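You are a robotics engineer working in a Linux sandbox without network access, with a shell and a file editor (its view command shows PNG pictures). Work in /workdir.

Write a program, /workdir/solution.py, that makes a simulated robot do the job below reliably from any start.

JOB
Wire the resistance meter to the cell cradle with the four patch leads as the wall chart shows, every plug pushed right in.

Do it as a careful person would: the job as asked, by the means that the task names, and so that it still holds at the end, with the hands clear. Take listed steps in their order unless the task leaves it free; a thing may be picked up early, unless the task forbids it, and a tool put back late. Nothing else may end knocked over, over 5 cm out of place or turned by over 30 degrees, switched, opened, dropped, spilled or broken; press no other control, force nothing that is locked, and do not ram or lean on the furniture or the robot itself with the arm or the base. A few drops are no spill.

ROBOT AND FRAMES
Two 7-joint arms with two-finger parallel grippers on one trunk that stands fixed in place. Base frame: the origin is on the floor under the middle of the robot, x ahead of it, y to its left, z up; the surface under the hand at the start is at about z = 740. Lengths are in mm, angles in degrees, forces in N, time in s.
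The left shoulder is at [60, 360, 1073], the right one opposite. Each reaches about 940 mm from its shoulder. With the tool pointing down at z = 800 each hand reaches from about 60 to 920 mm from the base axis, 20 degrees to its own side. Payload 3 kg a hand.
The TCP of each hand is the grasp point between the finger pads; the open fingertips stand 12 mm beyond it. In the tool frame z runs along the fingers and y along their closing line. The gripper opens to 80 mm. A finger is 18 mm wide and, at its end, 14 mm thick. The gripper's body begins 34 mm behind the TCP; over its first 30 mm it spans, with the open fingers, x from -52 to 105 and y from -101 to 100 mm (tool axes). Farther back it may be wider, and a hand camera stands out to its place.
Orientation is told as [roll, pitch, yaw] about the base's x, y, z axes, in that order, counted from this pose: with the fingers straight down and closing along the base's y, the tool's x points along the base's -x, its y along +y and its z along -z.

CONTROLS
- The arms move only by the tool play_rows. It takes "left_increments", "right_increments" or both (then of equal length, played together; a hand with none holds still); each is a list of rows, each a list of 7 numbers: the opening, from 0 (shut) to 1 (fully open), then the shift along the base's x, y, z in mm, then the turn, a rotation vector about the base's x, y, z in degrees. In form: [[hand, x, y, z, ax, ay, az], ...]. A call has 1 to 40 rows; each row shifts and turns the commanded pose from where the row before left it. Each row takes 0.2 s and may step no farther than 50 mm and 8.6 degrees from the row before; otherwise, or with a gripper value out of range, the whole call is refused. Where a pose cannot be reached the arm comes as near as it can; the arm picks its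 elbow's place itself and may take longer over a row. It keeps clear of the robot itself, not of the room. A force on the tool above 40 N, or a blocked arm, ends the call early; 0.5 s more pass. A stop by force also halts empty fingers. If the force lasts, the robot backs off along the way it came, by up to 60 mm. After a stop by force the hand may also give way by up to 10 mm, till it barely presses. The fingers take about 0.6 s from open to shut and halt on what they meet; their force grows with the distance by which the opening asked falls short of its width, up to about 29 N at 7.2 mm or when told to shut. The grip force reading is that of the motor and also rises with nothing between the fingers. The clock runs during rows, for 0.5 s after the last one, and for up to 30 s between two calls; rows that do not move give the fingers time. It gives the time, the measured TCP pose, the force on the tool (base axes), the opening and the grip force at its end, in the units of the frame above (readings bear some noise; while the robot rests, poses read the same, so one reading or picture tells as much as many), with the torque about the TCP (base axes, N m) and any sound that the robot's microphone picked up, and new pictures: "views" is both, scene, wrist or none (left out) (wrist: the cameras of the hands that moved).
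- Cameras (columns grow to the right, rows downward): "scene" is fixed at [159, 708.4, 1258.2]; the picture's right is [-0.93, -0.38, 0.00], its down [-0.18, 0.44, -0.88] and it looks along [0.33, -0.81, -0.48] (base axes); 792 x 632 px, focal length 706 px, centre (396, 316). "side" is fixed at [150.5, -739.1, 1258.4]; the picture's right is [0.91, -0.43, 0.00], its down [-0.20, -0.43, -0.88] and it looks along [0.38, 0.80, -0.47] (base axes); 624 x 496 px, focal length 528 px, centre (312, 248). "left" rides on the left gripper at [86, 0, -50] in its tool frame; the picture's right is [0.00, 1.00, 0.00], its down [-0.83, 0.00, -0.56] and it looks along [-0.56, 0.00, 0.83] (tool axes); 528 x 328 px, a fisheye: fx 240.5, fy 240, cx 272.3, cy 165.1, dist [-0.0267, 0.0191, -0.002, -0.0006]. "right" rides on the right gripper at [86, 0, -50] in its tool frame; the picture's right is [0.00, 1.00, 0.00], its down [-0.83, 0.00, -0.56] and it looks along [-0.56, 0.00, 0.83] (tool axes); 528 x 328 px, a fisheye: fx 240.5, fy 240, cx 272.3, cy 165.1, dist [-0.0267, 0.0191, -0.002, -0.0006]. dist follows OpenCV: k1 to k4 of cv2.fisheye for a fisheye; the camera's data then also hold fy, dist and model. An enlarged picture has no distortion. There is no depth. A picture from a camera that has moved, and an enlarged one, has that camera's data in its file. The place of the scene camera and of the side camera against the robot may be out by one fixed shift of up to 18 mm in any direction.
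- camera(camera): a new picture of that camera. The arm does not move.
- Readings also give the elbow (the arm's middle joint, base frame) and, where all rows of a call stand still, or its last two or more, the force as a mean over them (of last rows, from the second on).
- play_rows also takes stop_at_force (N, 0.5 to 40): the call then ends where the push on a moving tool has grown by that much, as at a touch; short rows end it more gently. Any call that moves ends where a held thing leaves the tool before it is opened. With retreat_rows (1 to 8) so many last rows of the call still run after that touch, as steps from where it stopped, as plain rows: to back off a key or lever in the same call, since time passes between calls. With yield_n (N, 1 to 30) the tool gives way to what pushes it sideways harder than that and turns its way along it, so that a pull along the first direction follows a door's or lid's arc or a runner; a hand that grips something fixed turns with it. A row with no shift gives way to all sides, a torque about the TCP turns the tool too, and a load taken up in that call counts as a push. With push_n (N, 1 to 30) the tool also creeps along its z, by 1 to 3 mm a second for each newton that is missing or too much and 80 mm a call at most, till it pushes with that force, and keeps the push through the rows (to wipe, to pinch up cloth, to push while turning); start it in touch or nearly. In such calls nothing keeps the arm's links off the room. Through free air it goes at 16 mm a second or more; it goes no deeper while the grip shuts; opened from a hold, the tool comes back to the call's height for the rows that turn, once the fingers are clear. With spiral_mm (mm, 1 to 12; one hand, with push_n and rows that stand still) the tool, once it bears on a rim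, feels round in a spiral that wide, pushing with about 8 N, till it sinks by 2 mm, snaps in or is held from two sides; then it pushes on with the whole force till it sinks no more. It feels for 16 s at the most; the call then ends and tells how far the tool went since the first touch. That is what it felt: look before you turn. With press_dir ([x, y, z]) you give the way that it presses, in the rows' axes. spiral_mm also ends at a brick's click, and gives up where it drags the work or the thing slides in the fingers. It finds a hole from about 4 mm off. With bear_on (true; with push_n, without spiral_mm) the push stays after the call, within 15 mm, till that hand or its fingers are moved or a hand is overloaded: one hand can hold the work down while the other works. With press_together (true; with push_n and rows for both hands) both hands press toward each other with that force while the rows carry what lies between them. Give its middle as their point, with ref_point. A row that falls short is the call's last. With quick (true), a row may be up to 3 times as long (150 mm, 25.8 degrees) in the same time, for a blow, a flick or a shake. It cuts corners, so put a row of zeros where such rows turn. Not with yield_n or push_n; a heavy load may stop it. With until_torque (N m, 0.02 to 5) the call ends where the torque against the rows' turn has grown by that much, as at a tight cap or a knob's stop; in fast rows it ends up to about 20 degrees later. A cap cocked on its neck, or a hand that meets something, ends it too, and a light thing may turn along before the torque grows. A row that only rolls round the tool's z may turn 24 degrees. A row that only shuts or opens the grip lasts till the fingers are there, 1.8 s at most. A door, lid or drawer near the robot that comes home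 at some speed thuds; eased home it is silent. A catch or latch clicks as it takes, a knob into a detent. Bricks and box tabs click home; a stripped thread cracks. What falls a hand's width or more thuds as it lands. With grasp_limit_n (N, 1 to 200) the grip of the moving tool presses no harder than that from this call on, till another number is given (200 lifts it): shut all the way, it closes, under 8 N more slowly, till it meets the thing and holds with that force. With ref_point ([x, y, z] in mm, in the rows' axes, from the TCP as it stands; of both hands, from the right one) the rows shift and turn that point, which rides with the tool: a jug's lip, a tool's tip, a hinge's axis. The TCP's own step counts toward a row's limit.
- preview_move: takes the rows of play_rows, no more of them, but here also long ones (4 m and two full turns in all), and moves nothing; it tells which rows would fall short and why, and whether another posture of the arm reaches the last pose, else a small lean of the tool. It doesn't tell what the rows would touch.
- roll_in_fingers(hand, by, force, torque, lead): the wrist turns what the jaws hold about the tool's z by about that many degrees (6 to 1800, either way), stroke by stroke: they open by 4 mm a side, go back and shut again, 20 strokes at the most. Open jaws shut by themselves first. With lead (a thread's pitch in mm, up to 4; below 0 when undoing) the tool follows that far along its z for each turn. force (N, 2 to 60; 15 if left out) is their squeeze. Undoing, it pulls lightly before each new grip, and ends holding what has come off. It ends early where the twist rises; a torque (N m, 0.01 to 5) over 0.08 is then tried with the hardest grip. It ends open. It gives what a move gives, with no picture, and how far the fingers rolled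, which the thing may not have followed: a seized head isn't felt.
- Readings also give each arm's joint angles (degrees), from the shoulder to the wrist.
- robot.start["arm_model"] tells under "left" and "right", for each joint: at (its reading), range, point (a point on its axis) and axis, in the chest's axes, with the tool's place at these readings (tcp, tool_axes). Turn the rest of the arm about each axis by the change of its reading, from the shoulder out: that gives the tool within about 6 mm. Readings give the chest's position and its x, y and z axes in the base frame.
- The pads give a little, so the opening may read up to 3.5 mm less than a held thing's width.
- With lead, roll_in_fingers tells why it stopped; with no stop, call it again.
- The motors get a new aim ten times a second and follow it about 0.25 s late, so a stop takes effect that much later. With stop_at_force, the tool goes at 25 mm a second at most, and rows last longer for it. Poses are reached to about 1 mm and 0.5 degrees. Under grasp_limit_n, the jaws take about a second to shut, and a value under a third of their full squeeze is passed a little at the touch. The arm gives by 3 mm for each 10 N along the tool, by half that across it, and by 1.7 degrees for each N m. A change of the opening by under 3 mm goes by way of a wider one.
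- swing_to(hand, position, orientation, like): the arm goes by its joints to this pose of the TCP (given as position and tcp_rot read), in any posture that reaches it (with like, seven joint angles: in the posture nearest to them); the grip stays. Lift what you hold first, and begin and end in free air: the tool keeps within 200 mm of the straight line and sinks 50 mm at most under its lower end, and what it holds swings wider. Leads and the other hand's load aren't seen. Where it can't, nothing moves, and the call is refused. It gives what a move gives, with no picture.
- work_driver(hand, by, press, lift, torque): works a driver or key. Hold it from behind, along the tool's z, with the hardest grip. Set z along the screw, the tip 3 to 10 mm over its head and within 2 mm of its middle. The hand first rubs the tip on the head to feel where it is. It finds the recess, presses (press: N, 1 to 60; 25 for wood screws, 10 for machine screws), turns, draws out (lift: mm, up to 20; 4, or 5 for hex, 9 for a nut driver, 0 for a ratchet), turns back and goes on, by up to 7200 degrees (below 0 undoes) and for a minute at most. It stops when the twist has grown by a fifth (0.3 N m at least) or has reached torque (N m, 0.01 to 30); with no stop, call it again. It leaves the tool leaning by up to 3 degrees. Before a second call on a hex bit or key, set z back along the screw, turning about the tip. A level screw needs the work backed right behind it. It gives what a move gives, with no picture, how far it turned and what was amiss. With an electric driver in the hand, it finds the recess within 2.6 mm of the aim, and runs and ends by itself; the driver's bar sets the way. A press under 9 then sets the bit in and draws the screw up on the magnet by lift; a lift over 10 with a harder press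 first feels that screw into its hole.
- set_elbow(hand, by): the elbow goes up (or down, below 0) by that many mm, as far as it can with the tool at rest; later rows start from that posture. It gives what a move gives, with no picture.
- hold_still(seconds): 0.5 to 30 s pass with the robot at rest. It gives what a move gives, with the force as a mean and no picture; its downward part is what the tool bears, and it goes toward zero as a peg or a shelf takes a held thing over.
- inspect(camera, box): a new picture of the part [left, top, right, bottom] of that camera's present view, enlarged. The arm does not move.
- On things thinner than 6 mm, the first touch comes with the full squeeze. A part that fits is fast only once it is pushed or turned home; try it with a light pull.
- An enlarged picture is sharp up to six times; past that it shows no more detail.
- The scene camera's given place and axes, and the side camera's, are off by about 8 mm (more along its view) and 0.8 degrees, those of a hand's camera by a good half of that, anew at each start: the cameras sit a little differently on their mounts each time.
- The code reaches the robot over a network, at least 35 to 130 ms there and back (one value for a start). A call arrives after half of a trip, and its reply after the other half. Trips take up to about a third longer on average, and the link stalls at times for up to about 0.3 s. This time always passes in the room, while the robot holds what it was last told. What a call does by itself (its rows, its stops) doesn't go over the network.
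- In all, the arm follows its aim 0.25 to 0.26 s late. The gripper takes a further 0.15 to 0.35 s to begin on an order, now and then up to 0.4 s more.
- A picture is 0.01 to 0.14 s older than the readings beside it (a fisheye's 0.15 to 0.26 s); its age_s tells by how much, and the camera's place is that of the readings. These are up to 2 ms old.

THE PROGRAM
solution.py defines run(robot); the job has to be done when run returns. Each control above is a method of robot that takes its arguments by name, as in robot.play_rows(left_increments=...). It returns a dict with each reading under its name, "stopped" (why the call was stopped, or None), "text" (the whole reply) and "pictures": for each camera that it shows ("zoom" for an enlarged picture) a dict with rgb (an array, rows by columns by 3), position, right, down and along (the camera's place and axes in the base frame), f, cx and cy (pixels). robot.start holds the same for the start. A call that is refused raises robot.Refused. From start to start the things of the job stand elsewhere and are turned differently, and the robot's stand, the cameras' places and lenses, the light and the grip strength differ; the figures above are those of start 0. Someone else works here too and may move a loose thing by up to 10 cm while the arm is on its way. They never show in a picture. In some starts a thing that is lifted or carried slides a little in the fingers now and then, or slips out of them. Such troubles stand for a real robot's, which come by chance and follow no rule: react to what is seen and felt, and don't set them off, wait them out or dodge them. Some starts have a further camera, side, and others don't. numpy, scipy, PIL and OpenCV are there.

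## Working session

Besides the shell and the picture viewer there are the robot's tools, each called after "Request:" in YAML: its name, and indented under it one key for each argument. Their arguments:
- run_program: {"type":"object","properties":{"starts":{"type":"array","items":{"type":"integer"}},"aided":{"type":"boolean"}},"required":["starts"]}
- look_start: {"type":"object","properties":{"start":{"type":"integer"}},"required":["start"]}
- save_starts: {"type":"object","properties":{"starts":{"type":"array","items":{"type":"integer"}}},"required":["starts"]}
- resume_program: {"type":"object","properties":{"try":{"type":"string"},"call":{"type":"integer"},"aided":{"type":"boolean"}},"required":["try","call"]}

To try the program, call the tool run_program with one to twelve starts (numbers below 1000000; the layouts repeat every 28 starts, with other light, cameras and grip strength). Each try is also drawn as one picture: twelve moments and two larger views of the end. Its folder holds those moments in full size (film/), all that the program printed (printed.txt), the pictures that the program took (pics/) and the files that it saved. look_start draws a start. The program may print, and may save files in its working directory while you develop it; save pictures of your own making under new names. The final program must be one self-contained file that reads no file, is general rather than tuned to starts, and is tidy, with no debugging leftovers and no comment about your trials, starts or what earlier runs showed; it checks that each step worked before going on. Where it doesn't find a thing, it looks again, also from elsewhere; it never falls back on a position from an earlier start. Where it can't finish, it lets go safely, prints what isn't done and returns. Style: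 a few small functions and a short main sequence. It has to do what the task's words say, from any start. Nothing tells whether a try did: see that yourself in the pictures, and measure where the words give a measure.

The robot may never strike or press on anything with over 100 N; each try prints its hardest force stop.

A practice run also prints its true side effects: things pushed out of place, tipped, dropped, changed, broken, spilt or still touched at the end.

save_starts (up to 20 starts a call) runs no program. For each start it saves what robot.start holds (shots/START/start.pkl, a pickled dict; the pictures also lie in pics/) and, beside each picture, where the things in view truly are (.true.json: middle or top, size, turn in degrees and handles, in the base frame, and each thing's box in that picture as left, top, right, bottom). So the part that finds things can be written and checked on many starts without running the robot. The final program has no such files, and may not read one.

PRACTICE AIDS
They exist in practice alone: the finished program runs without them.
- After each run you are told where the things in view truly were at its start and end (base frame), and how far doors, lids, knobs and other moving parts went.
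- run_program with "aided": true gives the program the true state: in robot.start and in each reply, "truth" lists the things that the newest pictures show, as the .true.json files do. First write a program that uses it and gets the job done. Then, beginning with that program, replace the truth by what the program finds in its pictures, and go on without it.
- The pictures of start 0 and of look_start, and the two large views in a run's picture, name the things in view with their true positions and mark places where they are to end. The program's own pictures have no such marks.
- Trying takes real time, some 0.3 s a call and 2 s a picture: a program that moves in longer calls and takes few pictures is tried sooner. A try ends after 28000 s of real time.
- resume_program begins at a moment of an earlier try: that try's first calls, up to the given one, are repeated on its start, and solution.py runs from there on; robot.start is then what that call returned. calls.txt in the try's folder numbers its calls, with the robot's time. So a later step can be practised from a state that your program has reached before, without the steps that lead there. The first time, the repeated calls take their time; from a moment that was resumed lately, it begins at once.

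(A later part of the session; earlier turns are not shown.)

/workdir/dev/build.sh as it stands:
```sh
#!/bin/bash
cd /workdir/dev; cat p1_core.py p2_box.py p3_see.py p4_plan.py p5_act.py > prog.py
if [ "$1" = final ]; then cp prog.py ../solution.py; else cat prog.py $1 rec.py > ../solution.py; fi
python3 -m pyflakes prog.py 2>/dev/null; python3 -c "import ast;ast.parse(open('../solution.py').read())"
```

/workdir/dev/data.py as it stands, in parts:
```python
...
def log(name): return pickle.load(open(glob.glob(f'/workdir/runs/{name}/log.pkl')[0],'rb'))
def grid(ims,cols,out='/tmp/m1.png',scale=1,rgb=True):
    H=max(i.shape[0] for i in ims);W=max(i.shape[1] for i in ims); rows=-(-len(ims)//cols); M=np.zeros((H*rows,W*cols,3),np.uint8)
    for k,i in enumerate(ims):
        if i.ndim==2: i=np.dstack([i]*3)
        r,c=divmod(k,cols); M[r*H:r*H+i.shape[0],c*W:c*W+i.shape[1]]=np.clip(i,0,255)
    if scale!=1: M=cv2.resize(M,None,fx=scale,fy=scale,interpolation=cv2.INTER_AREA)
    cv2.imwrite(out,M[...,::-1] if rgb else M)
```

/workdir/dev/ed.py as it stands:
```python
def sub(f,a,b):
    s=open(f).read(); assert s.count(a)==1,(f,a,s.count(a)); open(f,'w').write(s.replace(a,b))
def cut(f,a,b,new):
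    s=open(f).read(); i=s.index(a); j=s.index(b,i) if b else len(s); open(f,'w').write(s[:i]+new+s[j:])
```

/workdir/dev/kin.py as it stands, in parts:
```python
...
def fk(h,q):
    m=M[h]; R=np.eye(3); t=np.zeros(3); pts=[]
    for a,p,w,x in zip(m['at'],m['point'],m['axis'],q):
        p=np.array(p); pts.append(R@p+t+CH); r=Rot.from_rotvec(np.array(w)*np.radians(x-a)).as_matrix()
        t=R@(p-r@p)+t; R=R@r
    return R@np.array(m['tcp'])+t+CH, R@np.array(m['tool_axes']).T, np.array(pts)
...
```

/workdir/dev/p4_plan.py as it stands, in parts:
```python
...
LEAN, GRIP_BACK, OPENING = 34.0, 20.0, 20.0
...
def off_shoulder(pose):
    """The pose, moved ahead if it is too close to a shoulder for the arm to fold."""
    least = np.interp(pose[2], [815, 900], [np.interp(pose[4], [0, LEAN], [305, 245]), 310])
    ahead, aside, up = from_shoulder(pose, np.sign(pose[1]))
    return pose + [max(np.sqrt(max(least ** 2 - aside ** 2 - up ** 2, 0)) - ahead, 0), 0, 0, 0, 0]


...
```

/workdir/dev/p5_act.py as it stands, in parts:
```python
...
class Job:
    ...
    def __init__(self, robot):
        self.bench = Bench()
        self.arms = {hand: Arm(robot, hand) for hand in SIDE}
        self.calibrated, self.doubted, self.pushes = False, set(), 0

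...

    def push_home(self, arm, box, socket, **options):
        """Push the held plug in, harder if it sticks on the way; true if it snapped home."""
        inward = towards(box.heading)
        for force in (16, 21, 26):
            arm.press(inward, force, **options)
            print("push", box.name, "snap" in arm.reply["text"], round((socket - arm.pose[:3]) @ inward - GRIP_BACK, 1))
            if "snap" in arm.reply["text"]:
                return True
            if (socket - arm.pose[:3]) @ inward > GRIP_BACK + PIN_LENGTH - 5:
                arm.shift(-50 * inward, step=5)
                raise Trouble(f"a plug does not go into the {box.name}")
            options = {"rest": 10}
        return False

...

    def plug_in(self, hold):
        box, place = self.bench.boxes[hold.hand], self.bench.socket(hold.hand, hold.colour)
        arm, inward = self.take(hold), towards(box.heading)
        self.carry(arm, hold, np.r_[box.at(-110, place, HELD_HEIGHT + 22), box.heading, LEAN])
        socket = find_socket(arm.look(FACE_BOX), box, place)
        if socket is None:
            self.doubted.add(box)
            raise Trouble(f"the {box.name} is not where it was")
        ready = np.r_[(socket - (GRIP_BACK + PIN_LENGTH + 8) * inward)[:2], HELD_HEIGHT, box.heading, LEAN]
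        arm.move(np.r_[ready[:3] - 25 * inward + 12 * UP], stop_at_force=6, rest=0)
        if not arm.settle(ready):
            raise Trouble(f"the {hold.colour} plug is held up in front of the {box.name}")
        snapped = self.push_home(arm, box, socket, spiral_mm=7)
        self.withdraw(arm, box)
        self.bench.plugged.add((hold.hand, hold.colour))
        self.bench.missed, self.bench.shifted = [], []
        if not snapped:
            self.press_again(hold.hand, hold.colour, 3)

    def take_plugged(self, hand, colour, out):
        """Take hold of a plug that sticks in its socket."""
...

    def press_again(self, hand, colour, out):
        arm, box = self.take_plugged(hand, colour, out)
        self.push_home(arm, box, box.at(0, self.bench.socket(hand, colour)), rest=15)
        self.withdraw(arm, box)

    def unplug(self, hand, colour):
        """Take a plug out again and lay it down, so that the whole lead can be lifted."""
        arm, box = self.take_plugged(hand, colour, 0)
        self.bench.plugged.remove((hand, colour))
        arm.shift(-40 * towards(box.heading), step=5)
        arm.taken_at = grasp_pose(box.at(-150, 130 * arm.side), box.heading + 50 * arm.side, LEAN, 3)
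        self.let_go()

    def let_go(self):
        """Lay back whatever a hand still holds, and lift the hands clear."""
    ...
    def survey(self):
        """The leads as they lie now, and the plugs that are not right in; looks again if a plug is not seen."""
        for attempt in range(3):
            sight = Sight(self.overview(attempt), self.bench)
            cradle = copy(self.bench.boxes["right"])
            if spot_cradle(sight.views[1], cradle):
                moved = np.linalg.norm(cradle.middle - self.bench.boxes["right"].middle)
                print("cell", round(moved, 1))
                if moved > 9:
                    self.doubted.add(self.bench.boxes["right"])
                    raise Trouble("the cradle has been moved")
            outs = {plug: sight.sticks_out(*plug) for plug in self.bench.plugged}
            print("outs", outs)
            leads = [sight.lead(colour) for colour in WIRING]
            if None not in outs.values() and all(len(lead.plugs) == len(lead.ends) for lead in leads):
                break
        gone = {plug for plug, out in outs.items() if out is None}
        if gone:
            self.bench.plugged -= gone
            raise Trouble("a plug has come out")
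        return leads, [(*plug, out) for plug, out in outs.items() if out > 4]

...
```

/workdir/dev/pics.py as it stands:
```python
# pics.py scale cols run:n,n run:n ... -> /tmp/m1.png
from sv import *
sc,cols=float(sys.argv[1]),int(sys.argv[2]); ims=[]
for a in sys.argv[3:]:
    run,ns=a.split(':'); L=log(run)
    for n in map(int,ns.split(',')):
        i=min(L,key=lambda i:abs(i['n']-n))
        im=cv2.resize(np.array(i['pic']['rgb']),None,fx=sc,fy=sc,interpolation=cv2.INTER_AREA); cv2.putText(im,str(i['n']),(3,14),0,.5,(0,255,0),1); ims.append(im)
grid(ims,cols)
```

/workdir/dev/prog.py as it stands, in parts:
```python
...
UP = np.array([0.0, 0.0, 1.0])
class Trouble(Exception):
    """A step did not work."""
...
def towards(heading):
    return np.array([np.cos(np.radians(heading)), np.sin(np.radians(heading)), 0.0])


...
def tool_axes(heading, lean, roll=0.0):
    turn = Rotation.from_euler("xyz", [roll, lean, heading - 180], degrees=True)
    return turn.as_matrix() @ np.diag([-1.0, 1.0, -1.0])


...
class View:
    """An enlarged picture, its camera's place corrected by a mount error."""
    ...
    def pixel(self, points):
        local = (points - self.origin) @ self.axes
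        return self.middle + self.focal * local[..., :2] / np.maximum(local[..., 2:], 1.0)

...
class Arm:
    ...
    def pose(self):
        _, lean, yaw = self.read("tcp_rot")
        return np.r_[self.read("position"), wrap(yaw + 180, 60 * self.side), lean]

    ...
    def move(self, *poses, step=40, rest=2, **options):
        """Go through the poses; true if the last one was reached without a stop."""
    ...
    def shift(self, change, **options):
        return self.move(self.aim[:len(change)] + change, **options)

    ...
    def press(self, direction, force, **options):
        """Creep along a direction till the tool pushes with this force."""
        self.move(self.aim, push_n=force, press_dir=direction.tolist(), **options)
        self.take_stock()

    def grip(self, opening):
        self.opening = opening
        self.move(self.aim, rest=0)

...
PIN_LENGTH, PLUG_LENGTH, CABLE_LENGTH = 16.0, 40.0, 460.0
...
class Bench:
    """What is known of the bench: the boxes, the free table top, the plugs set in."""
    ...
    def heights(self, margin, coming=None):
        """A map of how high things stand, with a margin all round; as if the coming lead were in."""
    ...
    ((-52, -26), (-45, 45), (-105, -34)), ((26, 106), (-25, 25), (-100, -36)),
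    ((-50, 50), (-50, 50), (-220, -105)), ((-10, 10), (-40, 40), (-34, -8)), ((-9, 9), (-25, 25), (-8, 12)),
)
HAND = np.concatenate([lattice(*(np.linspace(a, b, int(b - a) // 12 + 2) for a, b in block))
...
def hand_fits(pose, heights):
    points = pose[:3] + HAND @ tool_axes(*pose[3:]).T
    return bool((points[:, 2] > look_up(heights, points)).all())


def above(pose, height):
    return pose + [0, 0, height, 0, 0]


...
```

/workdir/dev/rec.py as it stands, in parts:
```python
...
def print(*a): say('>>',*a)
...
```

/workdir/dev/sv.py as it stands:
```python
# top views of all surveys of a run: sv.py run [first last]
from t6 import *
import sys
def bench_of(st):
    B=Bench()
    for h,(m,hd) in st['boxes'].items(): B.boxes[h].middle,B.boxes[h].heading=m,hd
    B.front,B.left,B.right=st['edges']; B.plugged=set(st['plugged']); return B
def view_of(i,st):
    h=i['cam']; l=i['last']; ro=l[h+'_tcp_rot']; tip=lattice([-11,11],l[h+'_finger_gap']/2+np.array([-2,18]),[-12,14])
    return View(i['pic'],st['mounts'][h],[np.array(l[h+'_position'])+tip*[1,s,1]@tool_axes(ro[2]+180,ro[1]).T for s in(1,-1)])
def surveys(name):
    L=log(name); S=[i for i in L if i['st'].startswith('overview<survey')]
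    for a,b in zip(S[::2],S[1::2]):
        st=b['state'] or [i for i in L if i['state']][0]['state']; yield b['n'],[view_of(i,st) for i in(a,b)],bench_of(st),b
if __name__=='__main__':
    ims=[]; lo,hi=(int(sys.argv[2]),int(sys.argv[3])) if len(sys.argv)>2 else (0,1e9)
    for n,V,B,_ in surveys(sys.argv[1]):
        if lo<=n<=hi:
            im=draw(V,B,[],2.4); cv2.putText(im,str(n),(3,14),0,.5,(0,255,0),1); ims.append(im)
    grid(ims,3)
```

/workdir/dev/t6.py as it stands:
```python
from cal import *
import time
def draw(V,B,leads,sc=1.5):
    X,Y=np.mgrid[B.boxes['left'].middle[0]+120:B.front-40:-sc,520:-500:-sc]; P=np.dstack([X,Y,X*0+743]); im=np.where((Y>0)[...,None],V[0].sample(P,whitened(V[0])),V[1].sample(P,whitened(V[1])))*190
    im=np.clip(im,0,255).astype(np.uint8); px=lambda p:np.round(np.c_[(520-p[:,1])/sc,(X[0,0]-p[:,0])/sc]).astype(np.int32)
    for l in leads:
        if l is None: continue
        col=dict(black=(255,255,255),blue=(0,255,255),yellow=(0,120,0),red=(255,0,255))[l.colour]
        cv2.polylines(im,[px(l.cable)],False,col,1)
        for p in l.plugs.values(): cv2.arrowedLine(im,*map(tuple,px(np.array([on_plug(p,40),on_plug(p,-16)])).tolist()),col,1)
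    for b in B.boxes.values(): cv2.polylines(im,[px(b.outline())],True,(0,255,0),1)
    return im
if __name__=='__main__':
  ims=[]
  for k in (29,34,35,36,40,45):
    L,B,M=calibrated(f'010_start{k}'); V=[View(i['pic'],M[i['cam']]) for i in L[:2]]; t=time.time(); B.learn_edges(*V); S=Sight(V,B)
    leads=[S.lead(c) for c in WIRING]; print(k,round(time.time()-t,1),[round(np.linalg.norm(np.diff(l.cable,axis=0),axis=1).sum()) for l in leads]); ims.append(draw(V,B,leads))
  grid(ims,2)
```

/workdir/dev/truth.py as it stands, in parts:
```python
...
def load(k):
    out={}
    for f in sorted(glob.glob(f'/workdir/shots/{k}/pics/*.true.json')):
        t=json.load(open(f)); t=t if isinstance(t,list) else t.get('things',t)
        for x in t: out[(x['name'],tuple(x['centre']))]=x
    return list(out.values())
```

View /tmp/m1.png

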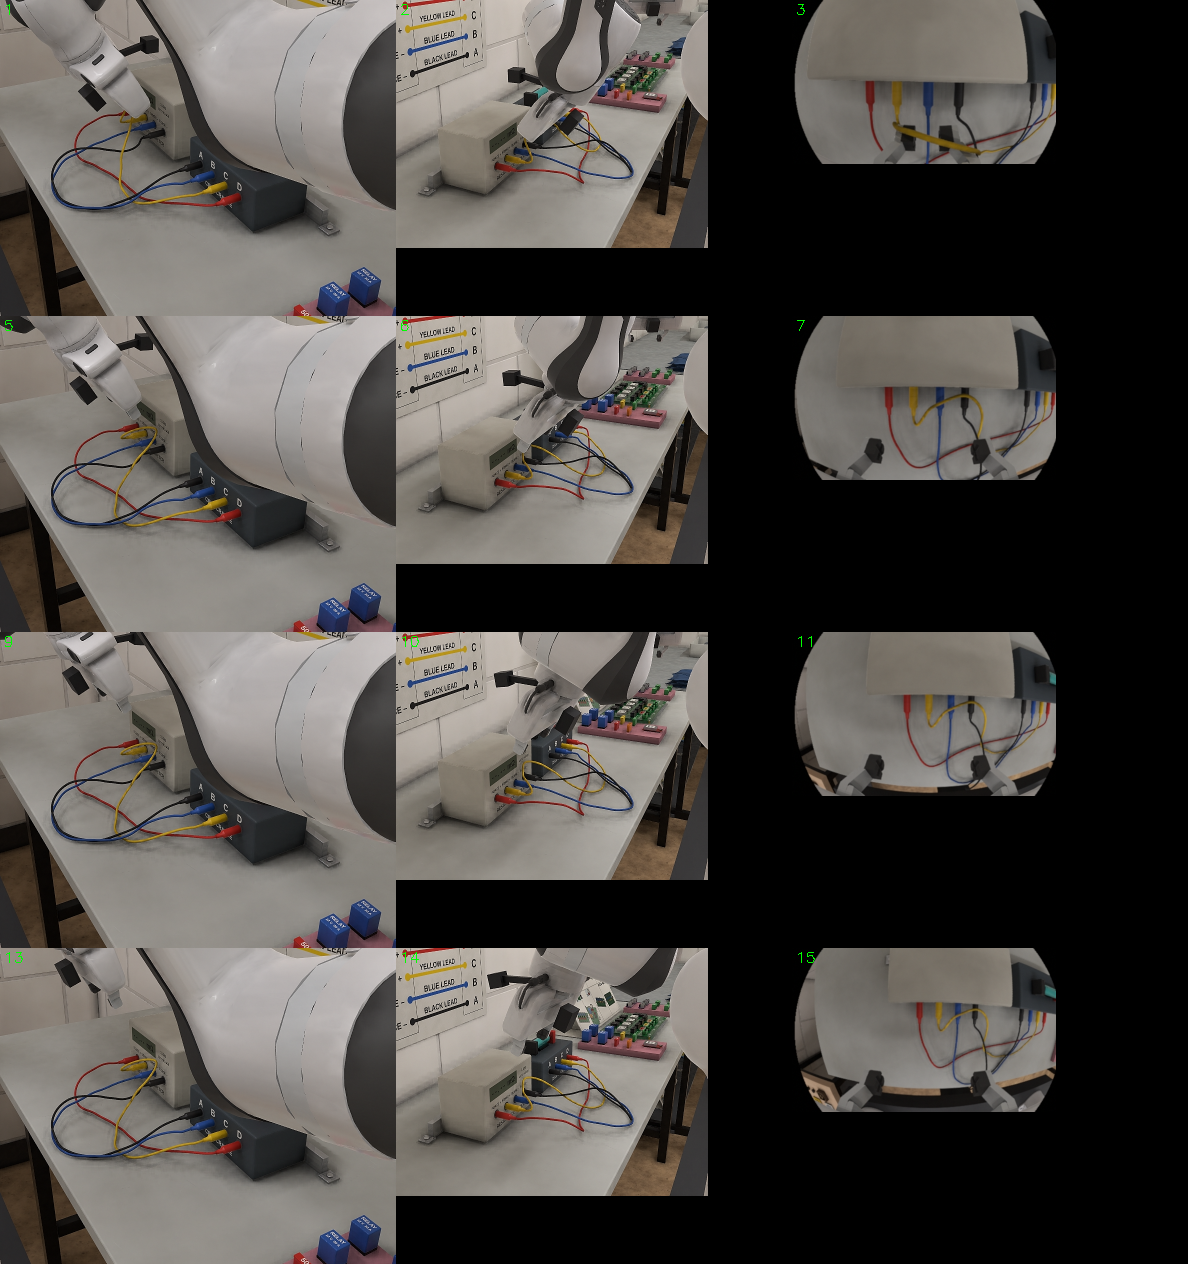

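```bash
cd /workdir/runs; for s in 3 4 2; do echo "-- $s"; grep -B3 -A2 -E "STOP.*(40|above|over)" 024_start$s/log.txt | cut -c1-200 | head -20; done; for s in 3 15 14 16; do echo "-- $s"; grep -B7 "fingers were stopped" 024_start$s/log.txt | cut -c1-170; done
```

```text
-- 3
#74 t165 l [421.8,262.1,811.0] h92 l34 F[0,0,-1] g59.4 q[-22,20,46,145,-57,56,-16] e1353 travel<take<plug_in  
#75 pic left take<plug_in
#76 t168 l [421.9,262.6,770.5] h92 l34 F[0,0,0] g32.0 q[-20,28,42,143,-66,57,-10] e1323 take<plug_in  
#77 t170 l [422.4,261.6,760.8] h92 l34 F[0,-1,0] g32.0 q[-19,30,40,142,-68,56,-8] e1317 take<plug_in  STOP  F passed its limit at 40 N (the readings are from after the
>> the fingers were stopped above the yellow lead
== #77 let_go
-- 4
#226 pic right take<plug_in
#227 t557 r [318.4,-270.2,773.6] h-33 l34 F[0,0,0] g20.0 q[-3,10,27,168,-117,36,-9] e1370 take<plug_in  
#228 t558 r [318.5,-270.0,770.8] h-33 l34 F[0,0,0] g20.0 q[-3,11,27,167,-117,37,-8] e1369 take<plug_in  
#229 t561 r [318.7,-269.6,755.3] h-32 l34 F[0,0,0] g20.0 q[-2,16,26,166,-119,40,-7] e1356 take<plug_in  STOP  F passed its limit at 40 N (the readings are from after the
#230 t562 r [318.7,-269.6,755.2] h-32 l34 F[0,0,0] g11.2 q[-2,16,26,166,-119,40,-7] e1356 grip<take<plug_in  
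#231 t564 r [318.7,-269.6,755.2] h-32 l34 F[0,0,0] g10.9 q[-2,16,26,166,-119,40,-7] e1356 grip<take<plug_in  
-- 2
#25 t53 r [423.0,-116.6,780.9] h0 l34 F[0,0,0] g2.1 q[-5,24,36,146,-123,33,-36] e1332 travel<touch<back_cradle  
#26 t57 r [452.0,-117.9,782.2] h0 l34 F[-1,0,0] g2.1 q[-5,26,34,142,-122,31,-39] e1326 touch<back_cradle  STOP  F changed by as much as was asked; the commanded pose now l
#27 t59 r [465.8,-117.4,781.2] h0 l34 F[-12,0,0] g2.1 q[-5,27,33,140,-121,30,-42] e1324 back_cradle  
#28 t60 r [469.1,-116.9,781.0] h0 l34 F[-14,-1,2] g2.1 q[-5,28,33,139,-121,30,-43] e1321 back_cradle  STOP  F passed its limit at 40 N (the readings are from after the
#29 t63 r [471.5,-114.6,780.7] h1 l33 F[-19,1,-1] g2.0 q[-5,28,32,138,-120,29,-44] e1319 back_cradle  
#30 t65 r [471.5,-114.6,780.7] h1 l33 F[-20,0,-1] g2.0 q[-5,28,32,138,-120,29,-44] e1319 back_cradle  
-- 3
>> outs {('left', 'black'): np.float64(-2.5), ('right', 'black'): np.float64(-4.0)}
== #72 plug_in hold(yellow,left,[421, 263, 756, 92, 34],s=0,o32)
#73 t161 r [397.9,-610.1,950.5] h-60 l20 F[1,0,0] g79.8 q[-24,-15,-15,161,-35,18,-128] e1399 work_with<take<plug_in  
#74 t165 l [421.8,262.1,811.0] h92 l34 F[0,0,-1] g59.4 q[-22,20,46,145,-57,56,-16] e1353 travel<take<plug_in  
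#75 pic left take<plug_in
#76 t168 l [421.9,262.6,770.5] h92 l34 F[0,0,0] g32.0 q[-20,28,42,143,-66,57,-10] e1323 take<plug_in  
#77 t170 l [422.4,261.6,760.8] h92 l34 F[0,-1,0] g32.0 q[-19,30,40,142,-68,56,-8] e1317 take<plug_in  STOP  F passed its limit at 40 N (the readings are from after the
>> the fingers were stopped above the yellow lead
-- 15
== #205 shift_plug hold(blue,right,[324, -197, 752, -62, 0],s=-10,o20) [323, -235, 792, -100, 0]..[323, -235, 752, -100, 0]
#206 t490 l [398.0,609.6,950.7] h60 l20 F[-1,-1,1] g79.9 q[-24,-15,-15,161,-36,19,-128] e1399 work_with<take<shift_plug  
#207 t493 r [323.9,-199.0,807.4] h-62 l-0 F[0,0,0] g60.1 q[41,2,-8,171,4,6,-89] e1384 travel<take<shift_plug  
#208 pic right take<shift_plug
#209 t496 r [324.3,-200.1,766.0] h-62 l-0 F[0,0,0] g20.0 q[31,14,3,169,12,-3,-95] e1360 take<shift_plug  
#210 t497 r [324.1,-197.9,767.8] h-62 l-0 F[0,0,0] g20.0 q[32,14,3,169,12,-3,-95] e1361 take<shift_plug  
#211 t500 r [324.8,-197.3,755.8] h-62 l-0 F[0,0,1] g20.0 q[31,17,4,168,12,-5,-95] e1349 take<shift_plug  STOP  F changed by as much as was asked; the commanded pose now l
>> the fingers were stopped above the blue lead
-- 14
== #228 plug_in hold(red,left,[412, 268, 756, 88, 34],s=0,o20)
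#229 t509 r [397.3,-610.9,952.3] h-60 l20 F[0,0,0] g79.5 q[-5,-18,-36,159,-48,23,-119] e1392 work_with<take<plug_in  
#230 t513 l [412.5,268.6,811.2] h88 l34 F[0,1,0] g59.8 q[10,12,13,150,-51,46,-24] e1366 travel<take<plug_in  
#231 pic left take<plug_in
#232 t516 l [411.5,267.3,772.8] h87 l34 F[0,0,0] g19.7 q[11,19,12,147,-58,43,-18] e1341 take<plug_in  
#233 t517 l [411.4,264.4,771.2] h87 l34 F[0,0,0] g19.7 q[12,20,12,147,-57,44,-18] e1346 take<plug_in  
#234 t518 l [410.9,264.0,766.1] h87 l34 F[0,1,0] g19.7 q[10,21,13,147,-59,44,-16] e1338 take<plug_in  STOP  F changed by as much as was asked; the commanded pose now l
>> the fingers were stopped above the red lead
-- 16
>> outs {('right', 'yellow'): np.float64(-1.0), ('right', 'black'): np.float64(-5.5), ('left', 'yellow'): np.float64(-1.0), ('left', 'black'): np.float64(-4.5)}
== #128 plug_in hold(red,left,[401, 262, 756, 90, 34],s=0,o20)
#129 t296 r [399.2,-610.4,949.9] h-60 l20 F[0,0,0] g80.0 q[13,-22,-54,158,-58,28,-112] e1384 work_with<take<plug_in  
#130 t300 l [401.9,261.1,810.2] h90 l34 F[0,0,0] g59.9 q[-88,-23,120,153,-16,34,-45] e1348 travel<take<plug_in  
#131 pic left take<plug_in
#132 t303 l [403.9,259.5,770.8] h89 l34 F[0,0,0] g20.1 q[-96,-31,130,152,-11,28,-47] e1316 take<plug_in  
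#133 t304 l [403.5,259.7,765.3] h89 l34 F[0,0,0] g20.1 q[-97,-32,131,152,-10,26,-47] e1312 take<plug_in  STOP  F changed by as much as was asked; the commanded pose now l
>> the fingers were stopped above the red lead
```

```bash
cd /workdir/dev; cat kin.py; grep -h "take<plug_in" /workdir/runs/024_*/log.txt | grep -v -E "grip|travel|pic|work_with" | awk '{print $3,$4,$5,$6,$9}' | grep -E ",75[0-9]\.[0-9]\]" | grep -E "\[(39|4[0-9])[0-9]" 
```

```text
import pickle,numpy as np
from scipy.spatial.transform import Rotation as Rot
from scipy.optimize import least_squares
S=pickle.load(open('/workdir/shots/0/start.pkl','rb')); M=S['arm_model']; CH=np.array(S['chest position'])
def axes(psi,th): return Rot.from_euler('yz',[th,psi-180],degrees=True).as_matrix()@np.diag([-1.,1,-1])
def fk(h,q):
    m=M[h]; R=np.eye(3); t=np.zeros(3); pts=[]
    for a,p,w,x in zip(m['at'],m['point'],m['axis'],q):
        p=np.array(p); pts.append(R@p+t+CH); r=Rot.from_rotvec(np.array(w)*np.radians(x-a)).as_matrix()
        t=R@(p-r@p)+t; R=R@r
    return R@np.array(m['tcp'])+t+CH, R@np.array(m['tool_axes']).T, np.array(pts)
def ik(h,pose,q0=None):
    lim=np.array(M[h]['range']); Rt=axes(*pose[3:])
    q0=np.array([10,5,20,145,-60,40,-40.]) if q0 is None else q0
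    def f(q):
        p,R,_=fk(h,q); return np.r_[p-pose[:3],200*Rot.from_matrix(R@Rt.T).as_rotvec(),.01*(q[0]-5),.01*(q[2]-20)]
    r=least_squares(f,q0,bounds=(lim[:,0],lim[:,1])); return np.round(r.x).astype(int),round(float(np.linalg.norm(r.fun[:6])),1)
if __name__=='__main__':
    for p in([420,170,1000,0,34],[400,200,1000,0,20],[400,200,1000,20,20],[420,200,1000,0,15],[345,170,850,0,34],[375,224,800,0,34],[375,224,795,0,34],[335,134,795,0,34],[335,250,860,-30,25],[365,80,830,35,45],[405,170,880,0,55],[280,312,756,90,34],[280,400,810,90,34],[280,400,850,90,34],[280,312,850,45,34],[340,300,810,45,34],[340,250,810,0,34],[350,80,900,0,45],[300,130,850,0,34],[280,330,756,90,0],[280,330,850,90,0],[450,330,850,-90,20]):
        print(p,*ik('left',np.array(p,float)))
r [414.3,-293.1,757.0] h-95 l34 q[-15,26,32,145,-64,51,-10]
r [395.1,-278.8,755.4] h-96 l34 q[-25,31,44,146,-68,57,-4]
l [395.1,364.5,757.0] h81 l34 q[-10,19,16,154,-84,39,-13]
l [441.9,338.9,755.4] h103 l34 q[-12,26,22,142,-61,48,-13]
l [443.9,298.3,756.9] h79 l34 q[-24,30,39,144,-80,53,-16]
l [405.4,302.2,756.5] h81 l34 q[-6,22,22,150,-75,44,-13]
```

```bash
cd /workdir/dev; cat > c4.py <<'EOF'
from kin import *
np.set_printoptions(precision=0,suppress=True)
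for name,h,q in (('3','left',[-19,30,40,142,-68,56,-8]),('14','left',[10,21,13,147,-59,44,-16]),('16','left',[-97,-32,131,152,-10,26,-47]),('okR','right',[-15,26,32,145,-64,51,-10]),('okR2','right',[-25,31,44,146,-68,57,-4]),('okL','left',[-24,30,39,144,-80,53,-16])):
    p,R,pts=fk(h,q); print(name,p,'joints 5,6,7',pts[4],pts[5],pts[6],'in tool',(pts[4:]-p)@R)
EOF
python3 c4.py; python3 pics.py 0.5 4 024_start14:227,231 024_start16:127,131 024_start3:71,75 024_start15:205,208
```

```text
3 [426. 263. 761.] joints 5,6,7 [411. 220. 981.] [411. 220. 981.] [426. 207. 844.] in tool [[  87.  -12. -207.]
 [  87.  -12. -207.]
 [   0.   -0. -100.]]
14 [407. 266. 764.] joints 5,6,7 [383. 221. 983.] [383. 221. 983.] [405. 210. 847.] in tool [[  85.  -24. -207.]
 [  85.  -24. -207.]
 [   0.    0. -100.]]
16 [401. 262. 765.] joints 5,6,7 [335. 197. 970.] [335. 197. 970.] [400. 206. 847.] in tool [[  60.  -64. -207.]
 [  60.  -64. -207.]
 [   0.   -0. -100.]]
okR [ 413. -293.  759.] joints 5,6,7 [ 404. -249.  979.] [ 404. -249.  979.] [ 419. -238.  842.] in tool [[  87.   15. -207.]
 [  87.   15. -207.]
 [   0.   -0. -100.]]
okR2 [ 391. -277.  754.] joints 5,6,7 [ 392. -235.  975.] [ 392. -235.  975.] [ 398. -222.  837.] in tool [[  88.    6. -207.]
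 [  88.    6. -207.]
 [   0.   -0. -100.]]
okL [440. 297. 754.] joints 5,6,7 [411. 258. 974.] [411. 258. 974.] [431. 242. 838.] in tool [[  85.  -24. -207.]
 [  85.  -24. -207.]
 [   0.    0. -100.]]
```

View /tmp/m1.png

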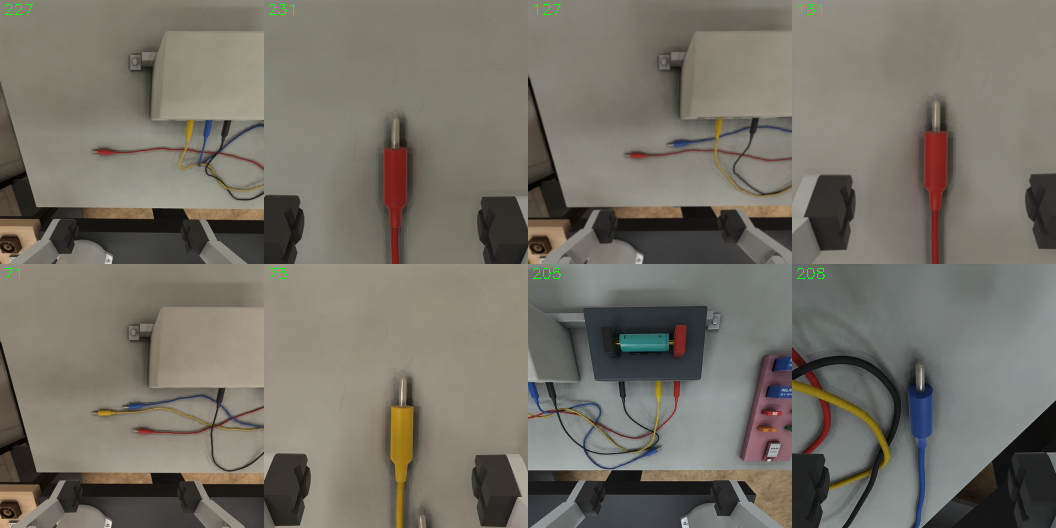

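```bash
cd /workdir/dev; cat > c5.py <<'EOF'
from sv import *
import prog as P, itertools
L=log('025_start2'); ims=[]
for n in (1,2,5,6):
    i=[i for i in L if i['n']==n][0]; v=P.View(i['pic'],np.zeros(6)); im=np.array(i['pic']['rgb']).copy()
    last=i['last']; ro=last['left_tcp_rot']; pose=np.r_[last['left_position'],ro[2]+180,ro[1]]
    im=cv2.resize(im,None,fx=2,fy=2,interpolation=cv2.INTER_CUBIC)
    for b in P.HAND_BLOCKS:
        c=np.array(list(itertools.product(*b)),float); px=2*v.pixel(pose[:3]+c@P.tool_axes(*pose[3:]).T)
        for a in range(8):
            for k in (1,2,4):
                if not a&k: cv2.line(im,tuple(px[a].astype(int)),tuple(px[a|k].astype(int)),(0,255,0),1)
    c=(2*v.pixel(pose[:3]-70*P.tool_axes(*pose[3:])[:,2])).astype(int); x0,y0=max(c[0]-250,0),max(c[1]-250,0)
    ims.append(im[y0:y0+500,x0:x0+500])
grid(ims,2)
EOF
./build.sh; python3 c5.py
```

```text
(no output)
```

View /tmp/m1.png

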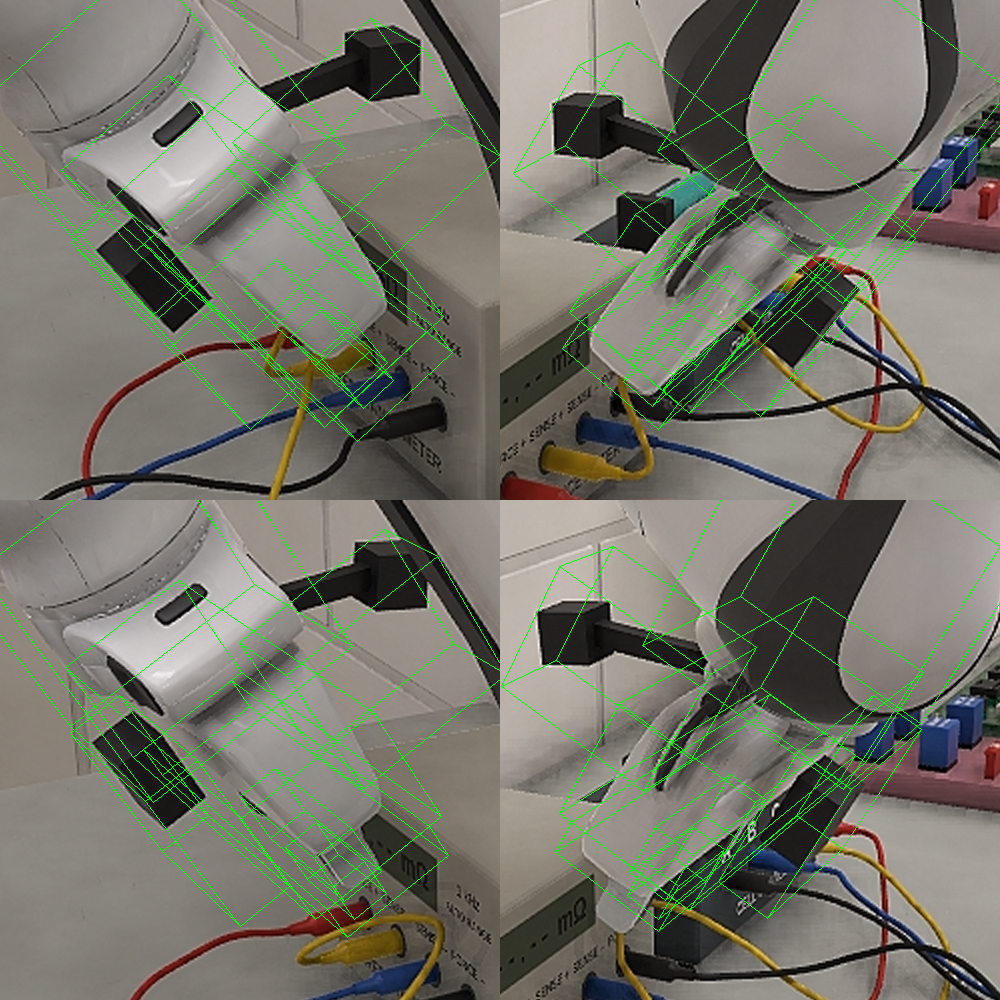

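```bash
cd /workdir/dev; python3 - <<'EOF'
from ed import *
sub('p4_plan.py',"""    ((-50, 50), (-50, 50), (-220, -105)), ((-10, 10), (-40, 40), (-34, -8)), ((-9, 9), (-25, 25), (-8, 12)),
""","""    ((-50, 50), (-50, 50), (-220, -105)), ((-42, 42), (50, 95), (-165, -105)),
    ((-10, 10), (-40, 40), (-34, -8)), ((-9, 9), (-25, 25), (-8, 12)),
""")
EOF
./build.sh; cat > c6.py <<'EOF'
import prog as P, numpy as np
b=P.Bench(); b.boxes['left'].middle=np.array([485,70,785.]); b.boxes['right'].middle=np.array([485,-180,785.]); b.front,b.left,b.right=251,480,-415
for name,p in (('3',[422.4,261.6,760.8,92,34]),('14',[410.9,264,766.1,87,34]),('16',[403.5,259.7,765.3,89,34]),('ok',[443.9,298.3,756.9,79,34]),('ok',[405.4,302.2,756.5,81,34])):
    p=np.array(p); print(name,[[P.hand_fits(P.above(p,d),b.heights(m)) for d in (0,5,10)] for m in (0,4)])
EOF
python3 c6.py; grep -n -A12 "#205 shift_plug" /workdir/runs/024_start15/log.txt | cut -c1-150 | head -3;  python3 pics.py 0.8 3 024_start15:183,185,204,205,208,220
```

```text
3 [[False, False, False], [False, False, False]]
14 [[False, False, False], [False, False, False]]
16 [[False, False, False], [False, False, False]]
ok [[True, True, True], [False, False, True]]
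ok [[True, True, True], [True, True, True]]
239:== #205 shift_plug hold(blue,right,[324, -197, 752, -62, 0],s=-10,o20) [323, -235, 792, -100, 0]..[323, -235, 752, -100, 0]
240-#206 t490 l [398.0,609.6,950.7] h60 l20 F[-1,-1,1] g79.9 q[-24,-15,-15,161,-36,19,-128] e1399 work_with<take<shift_plug  
241-#207 t493 r [323.9,-199.0,807.4] h-62 l-0 F[0,0,0] g60.1 q[41,2,-8,171,4,6,-89] e1384 travel<take<shift_plug  
```

View /tmp/m1.png

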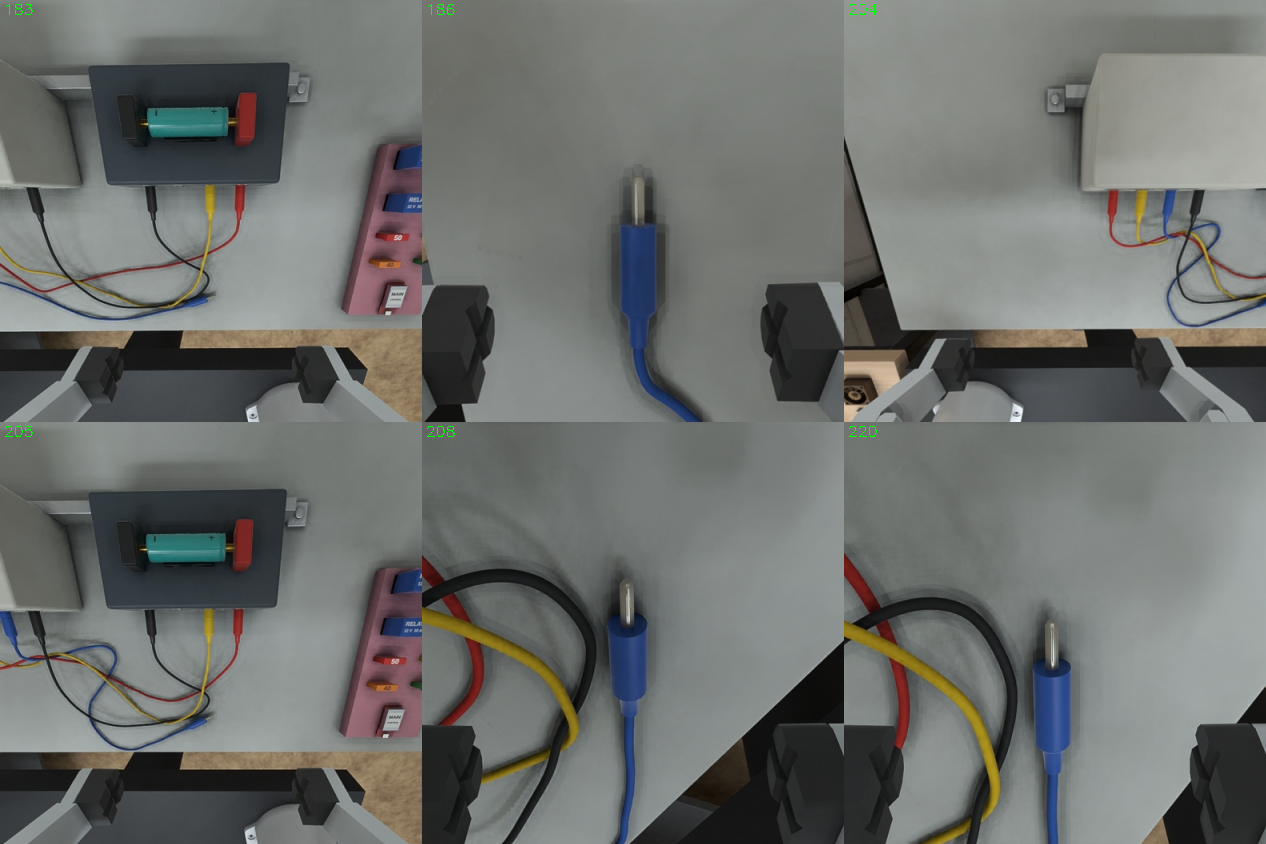

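```bash
cd /workdir/dev; mkdir -p old5; cp p?_*.py old5/; python3 - <<'EOF'
from ed import *
sub('p4_plan.py',"((-42, 42), (50, 95), (-165, -105))","((-40, 40), (50, 92), (-165, -105))")
cut('p5_act.py',"    def push_home(","    def plug_in(",'''    def push_home(self, arm, box, socket):
        """Feel the held plug into its socket and push, harder if it sticks; true if it snapped home at once."""
        inward = towards(box.heading)
        arm.press(inward, 16, spiral_mm=7)
        print("push", box.name, "snap" in arm.reply["text"], round((socket - arm.pose[:3]) @ inward - GRIP_BACK, 1))
        if "snap" in arm.reply["text"]:
            return True
        if (socket - arm.pose[:3]) @ inward > GRIP_BACK + PIN_LENGTH - 5:
            arm.shift(-50 * inward, step=5)
            raise Trouble(f"a plug does not go into the {box.name}")
        arm.press(inward, 24, rest=15)
        return False

    def withdraw(self, arm, box):
        """Let go of a plug and rise with the hand upright, so that a lead lying across the fingers slides off."""
        inward = towards(box.heading)
        arm.shift(-2 * inward, rest=0)
        arm.grip(OPENING)
        arm.taken_at = None
        upright = off_shoulder(np.r_[arm.aim[:3] - 70 * inward + 80 * UP, box.heading, 0])
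        arm.shift(-25 * inward + 40 * UP, stop_at_force=5, rest=0)
        for _ in range(3):
            if arm.move(upright, above(upright, 110), stop_at_force=5, rest=0):
                break
            arm.opening = 80

''')
sub('p5_act.py',"self.push_home(arm, box, socket, spiral_mm=7)","self.push_home(arm, box, socket)")
cut('p5_act.py',"    def press_again(","    def unplug(",'''    def press_again(self, hand, colour, out):
        """Take a plug in its socket anew and push, till it goes in no farther."""
        for out in (out, 3, 3):
            arm, box = self.take_plugged(hand, colour, out)
            inward, before = towards(box.heading), arm.pose[:3]
            arm.press(inward, 24, rest=15)
            sunk = (arm.pose[:3] - before) @ inward
            print("push again", sunk)
            self.withdraw(arm, box)
            if sunk < 2.5:
                self.pressed.add((hand, colour))
                return

''')
sub('p5_act.py',"self.calibrated, self.doubted, self.pushes = False, set(), 0","self.calibrated, self.doubted, self.pressed, self.pushes = False, set(), set(), 0")
sub('p5_act.py',"if out > 4]","if out > (4.5 if plug in self.pressed else 2)]")
EOF
./build.sh; python3 c6.py; grep -c "not where it was" /workdir/runs/02[0-4]*/log.txt | grep -v ":0"; cat data.py
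```

```text
3 [[False, False, False], [False, False, False]]
14 [[False, False, False], [False, False, False]]
16 [[False, False, False], [False, False, False]]
ok [[True, True, True], [True, True, True]]
ok [[True, True, True], [True, True, True]]
/workdir/runs/023_start3/log.txt:11
/workdir/runs/023_start9/log.txt:1
/workdir/runs/024_start2/log.txt:1
import pickle,glob,numpy as np,cv2
def log(name): return pickle.load(open(glob.glob(f'/workdir/runs/{name}/log.pkl')[0],'rb'))
def grid(ims,cols,out='/tmp/m1.png',scale=1,rgb=True):
    H=max(i.shape[0] for i in ims);W=max(i.shape[1] for i in ims); rows=-(-len(ims)//cols); M=np.zeros((H*rows,W*cols,3),np.uint8)
    for k,i in enumerate(ims):
        if i.ndim==2: i=np.dstack([i]*3)
        r,c=divmod(k,cols); M[r*H:r*H+i.shape[0],c*W:c*W+i.shape[1]]=np.clip(i,0,255)
    if scale!=1: M=cv2.resize(M,None,fx=scale,fy=scale,interpolation=cv2.INTER_AREA)
    cv2.imwrite(out,M[...,::-1] if rgb else M)
```

```bash
cd /workdir/dev; cat > dist.py <<'EOF'
from data import *
import sys,os
for d in sorted(glob.glob(sys.argv[1])):
    try: L=pickle.load(open(d+'/log.pkl','rb'))
    except Exception: continue
    last={}; out=[]
    for i in L:
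        T=i['truth']
        if not T: continue
        T=T if isinstance(T,list) else sum(T.values(),[])
        for t in T:
            nm=t['name']
            if nm in('resistance meter','cell cradle') or ('lead' in nm and i['n']<45):
                p=np.array(t['middle'])
                if nm in last and np.linalg.norm(p-last[nm])>12: out.append(f"{nm[:9]}#{i['n']}:{(p-last[nm]).round().astype(int).tolist()[:2]}")
                last[nm]=p
    print(os.path.basename(d),*out)
EOF
python3 dist.py '/workdir/runs/02[34]*' | cut -c1-250
```

```text
Traceback (most recent call last):
  File "/workdir/dev/dist.py", line 14, in <module>
    p=np.array(t['middle'])
               ~^^^^^^^^^^
KeyError: 'middle'
```

```bash
cd /workdir/dev; python3 -c "
from data import *
L=log('024_start3'); print(L[3]['truth'][:3])
print([ (t['name'],list(t)) for t in L[0]['truth']][:6])"
```

```text
[{'name': 'red patch lead', 'centre': [418.0, -80.0, 745.0], 'corners': [[378.0, 146.0, 746.0], [458.0, -307.0, 746.0], [458.0, -307.0, 746.0], [378.0, 146.0, 746.0]], 'top_z': 747.0}, {'name': 'red banana plug', 'centre': [380.0, 173.0, 746.0], 'size': [12.0, 12.0, 54.0], 'yaw': -4.0, 'tilt': 90, 'foot_top_z': [738.0, 754.0]}, {'name': 'red banana plug', 'centre': [463.0, -334.0, 746.0], 'size': [12.0, 12.0, 54.0], 'yaw': -169.0, 'tilt': 90, 'foot_top_z': [737.0, 754.0]}]
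[('red patch lead', ['name', 'centre', 'corners', 'top_z']), ('red banana plug', ['name', 'centre', 'size', 'yaw', 'tilt', 'foot_top_z']), ('red banana plug', ['name', 'centre', 'size', 'yaw', 'tilt', 'foot_top_z']), ('yellow patch lead', ['name', 'centre', 'corners', 'top_z']), ('yellow banana plug', ['name', 'centre', 'size', 'yaw', 'tilt', 'foot_top_z']), ('yellow banana plug', ['name', 'centre', 'size', 'yaw', 'tilt', 'foot_top_z'])]
```

```bash
cd /workdir/dev; sed -i "s/t\['middle'\]/t['centre']/" dist.py; python3 dist.py '/workdir/runs/02[1234]*' | cut -c1-200
```

```text
021_start8 blue patc#26:[-109, -12] blue patc#39:[12, 20] cell crad#39:[-13, 0]
022_start12 cell crad#38:[33, -1] cell crad#87:[-10, 1]
022_start17 blue patc#34:[17, 0] cell crad#34:[43, 2] cell crad#69:[-11, 2] resistanc#397:[-44, -34]
022_start18 blue patc#41:[-140, -11] cell crad#53:[-10, 2]
022_start6 blue patc#41:[-131, 17]
023_start1 red patch#42:[-21, 8] blue patc#42:[-169, 58]
023_start10 blue patc#42:[-82, 165]
023_start11 cell crad#33:[22, 0]
023_start13 cell crad#35:[36, 0]
023_start14 cell crad#34:[28, 2]
023_start15
023_start17 blue patc#34:[17, -1] cell crad#34:[43, 1] cell crad#68:[-10, 1]
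023_start18 blue patc#41:[-142, -11] cell crad#53:[-10, 2]
023_start3 red patch#41:[-44, -17] yellow pa#41:[-52, 23]
023_start4 red patch#40:[-17, 1] blue patc#40:[-66, 172] black pat#40:[15, -3]
023_start7 blue patc#41:[-27, 23] black pat#41:[-105, 1]
023_start9
024_start0 yellow pa#38:[-7, 17]
024_start10 black pat#38:[-13, -92]
024_start11 cell crad#33:[22, 1]
024_start14 cell crad#35:[28, 1]
024_start15 black pat#39:[-17, 61]
024_start16 cell crad#33:[26, -1]
024_start17 blue patc#34:[17, -1] cell crad#34:[43, 2] cell crad#69:[-10, 2]
024_start19 black pat#39:[-7, 48]
024_start2 cell crad#34:[20, 0] resistanc#282:[-50, 47] cell crad#282:[-13, 8] cell crad#321:[-23, 10]
024_start3 black pat#39:[-25, 49]
024_start4 black pat#40:[-58, -41]
024_start7 yellow pa#40:[-26, -78]
```

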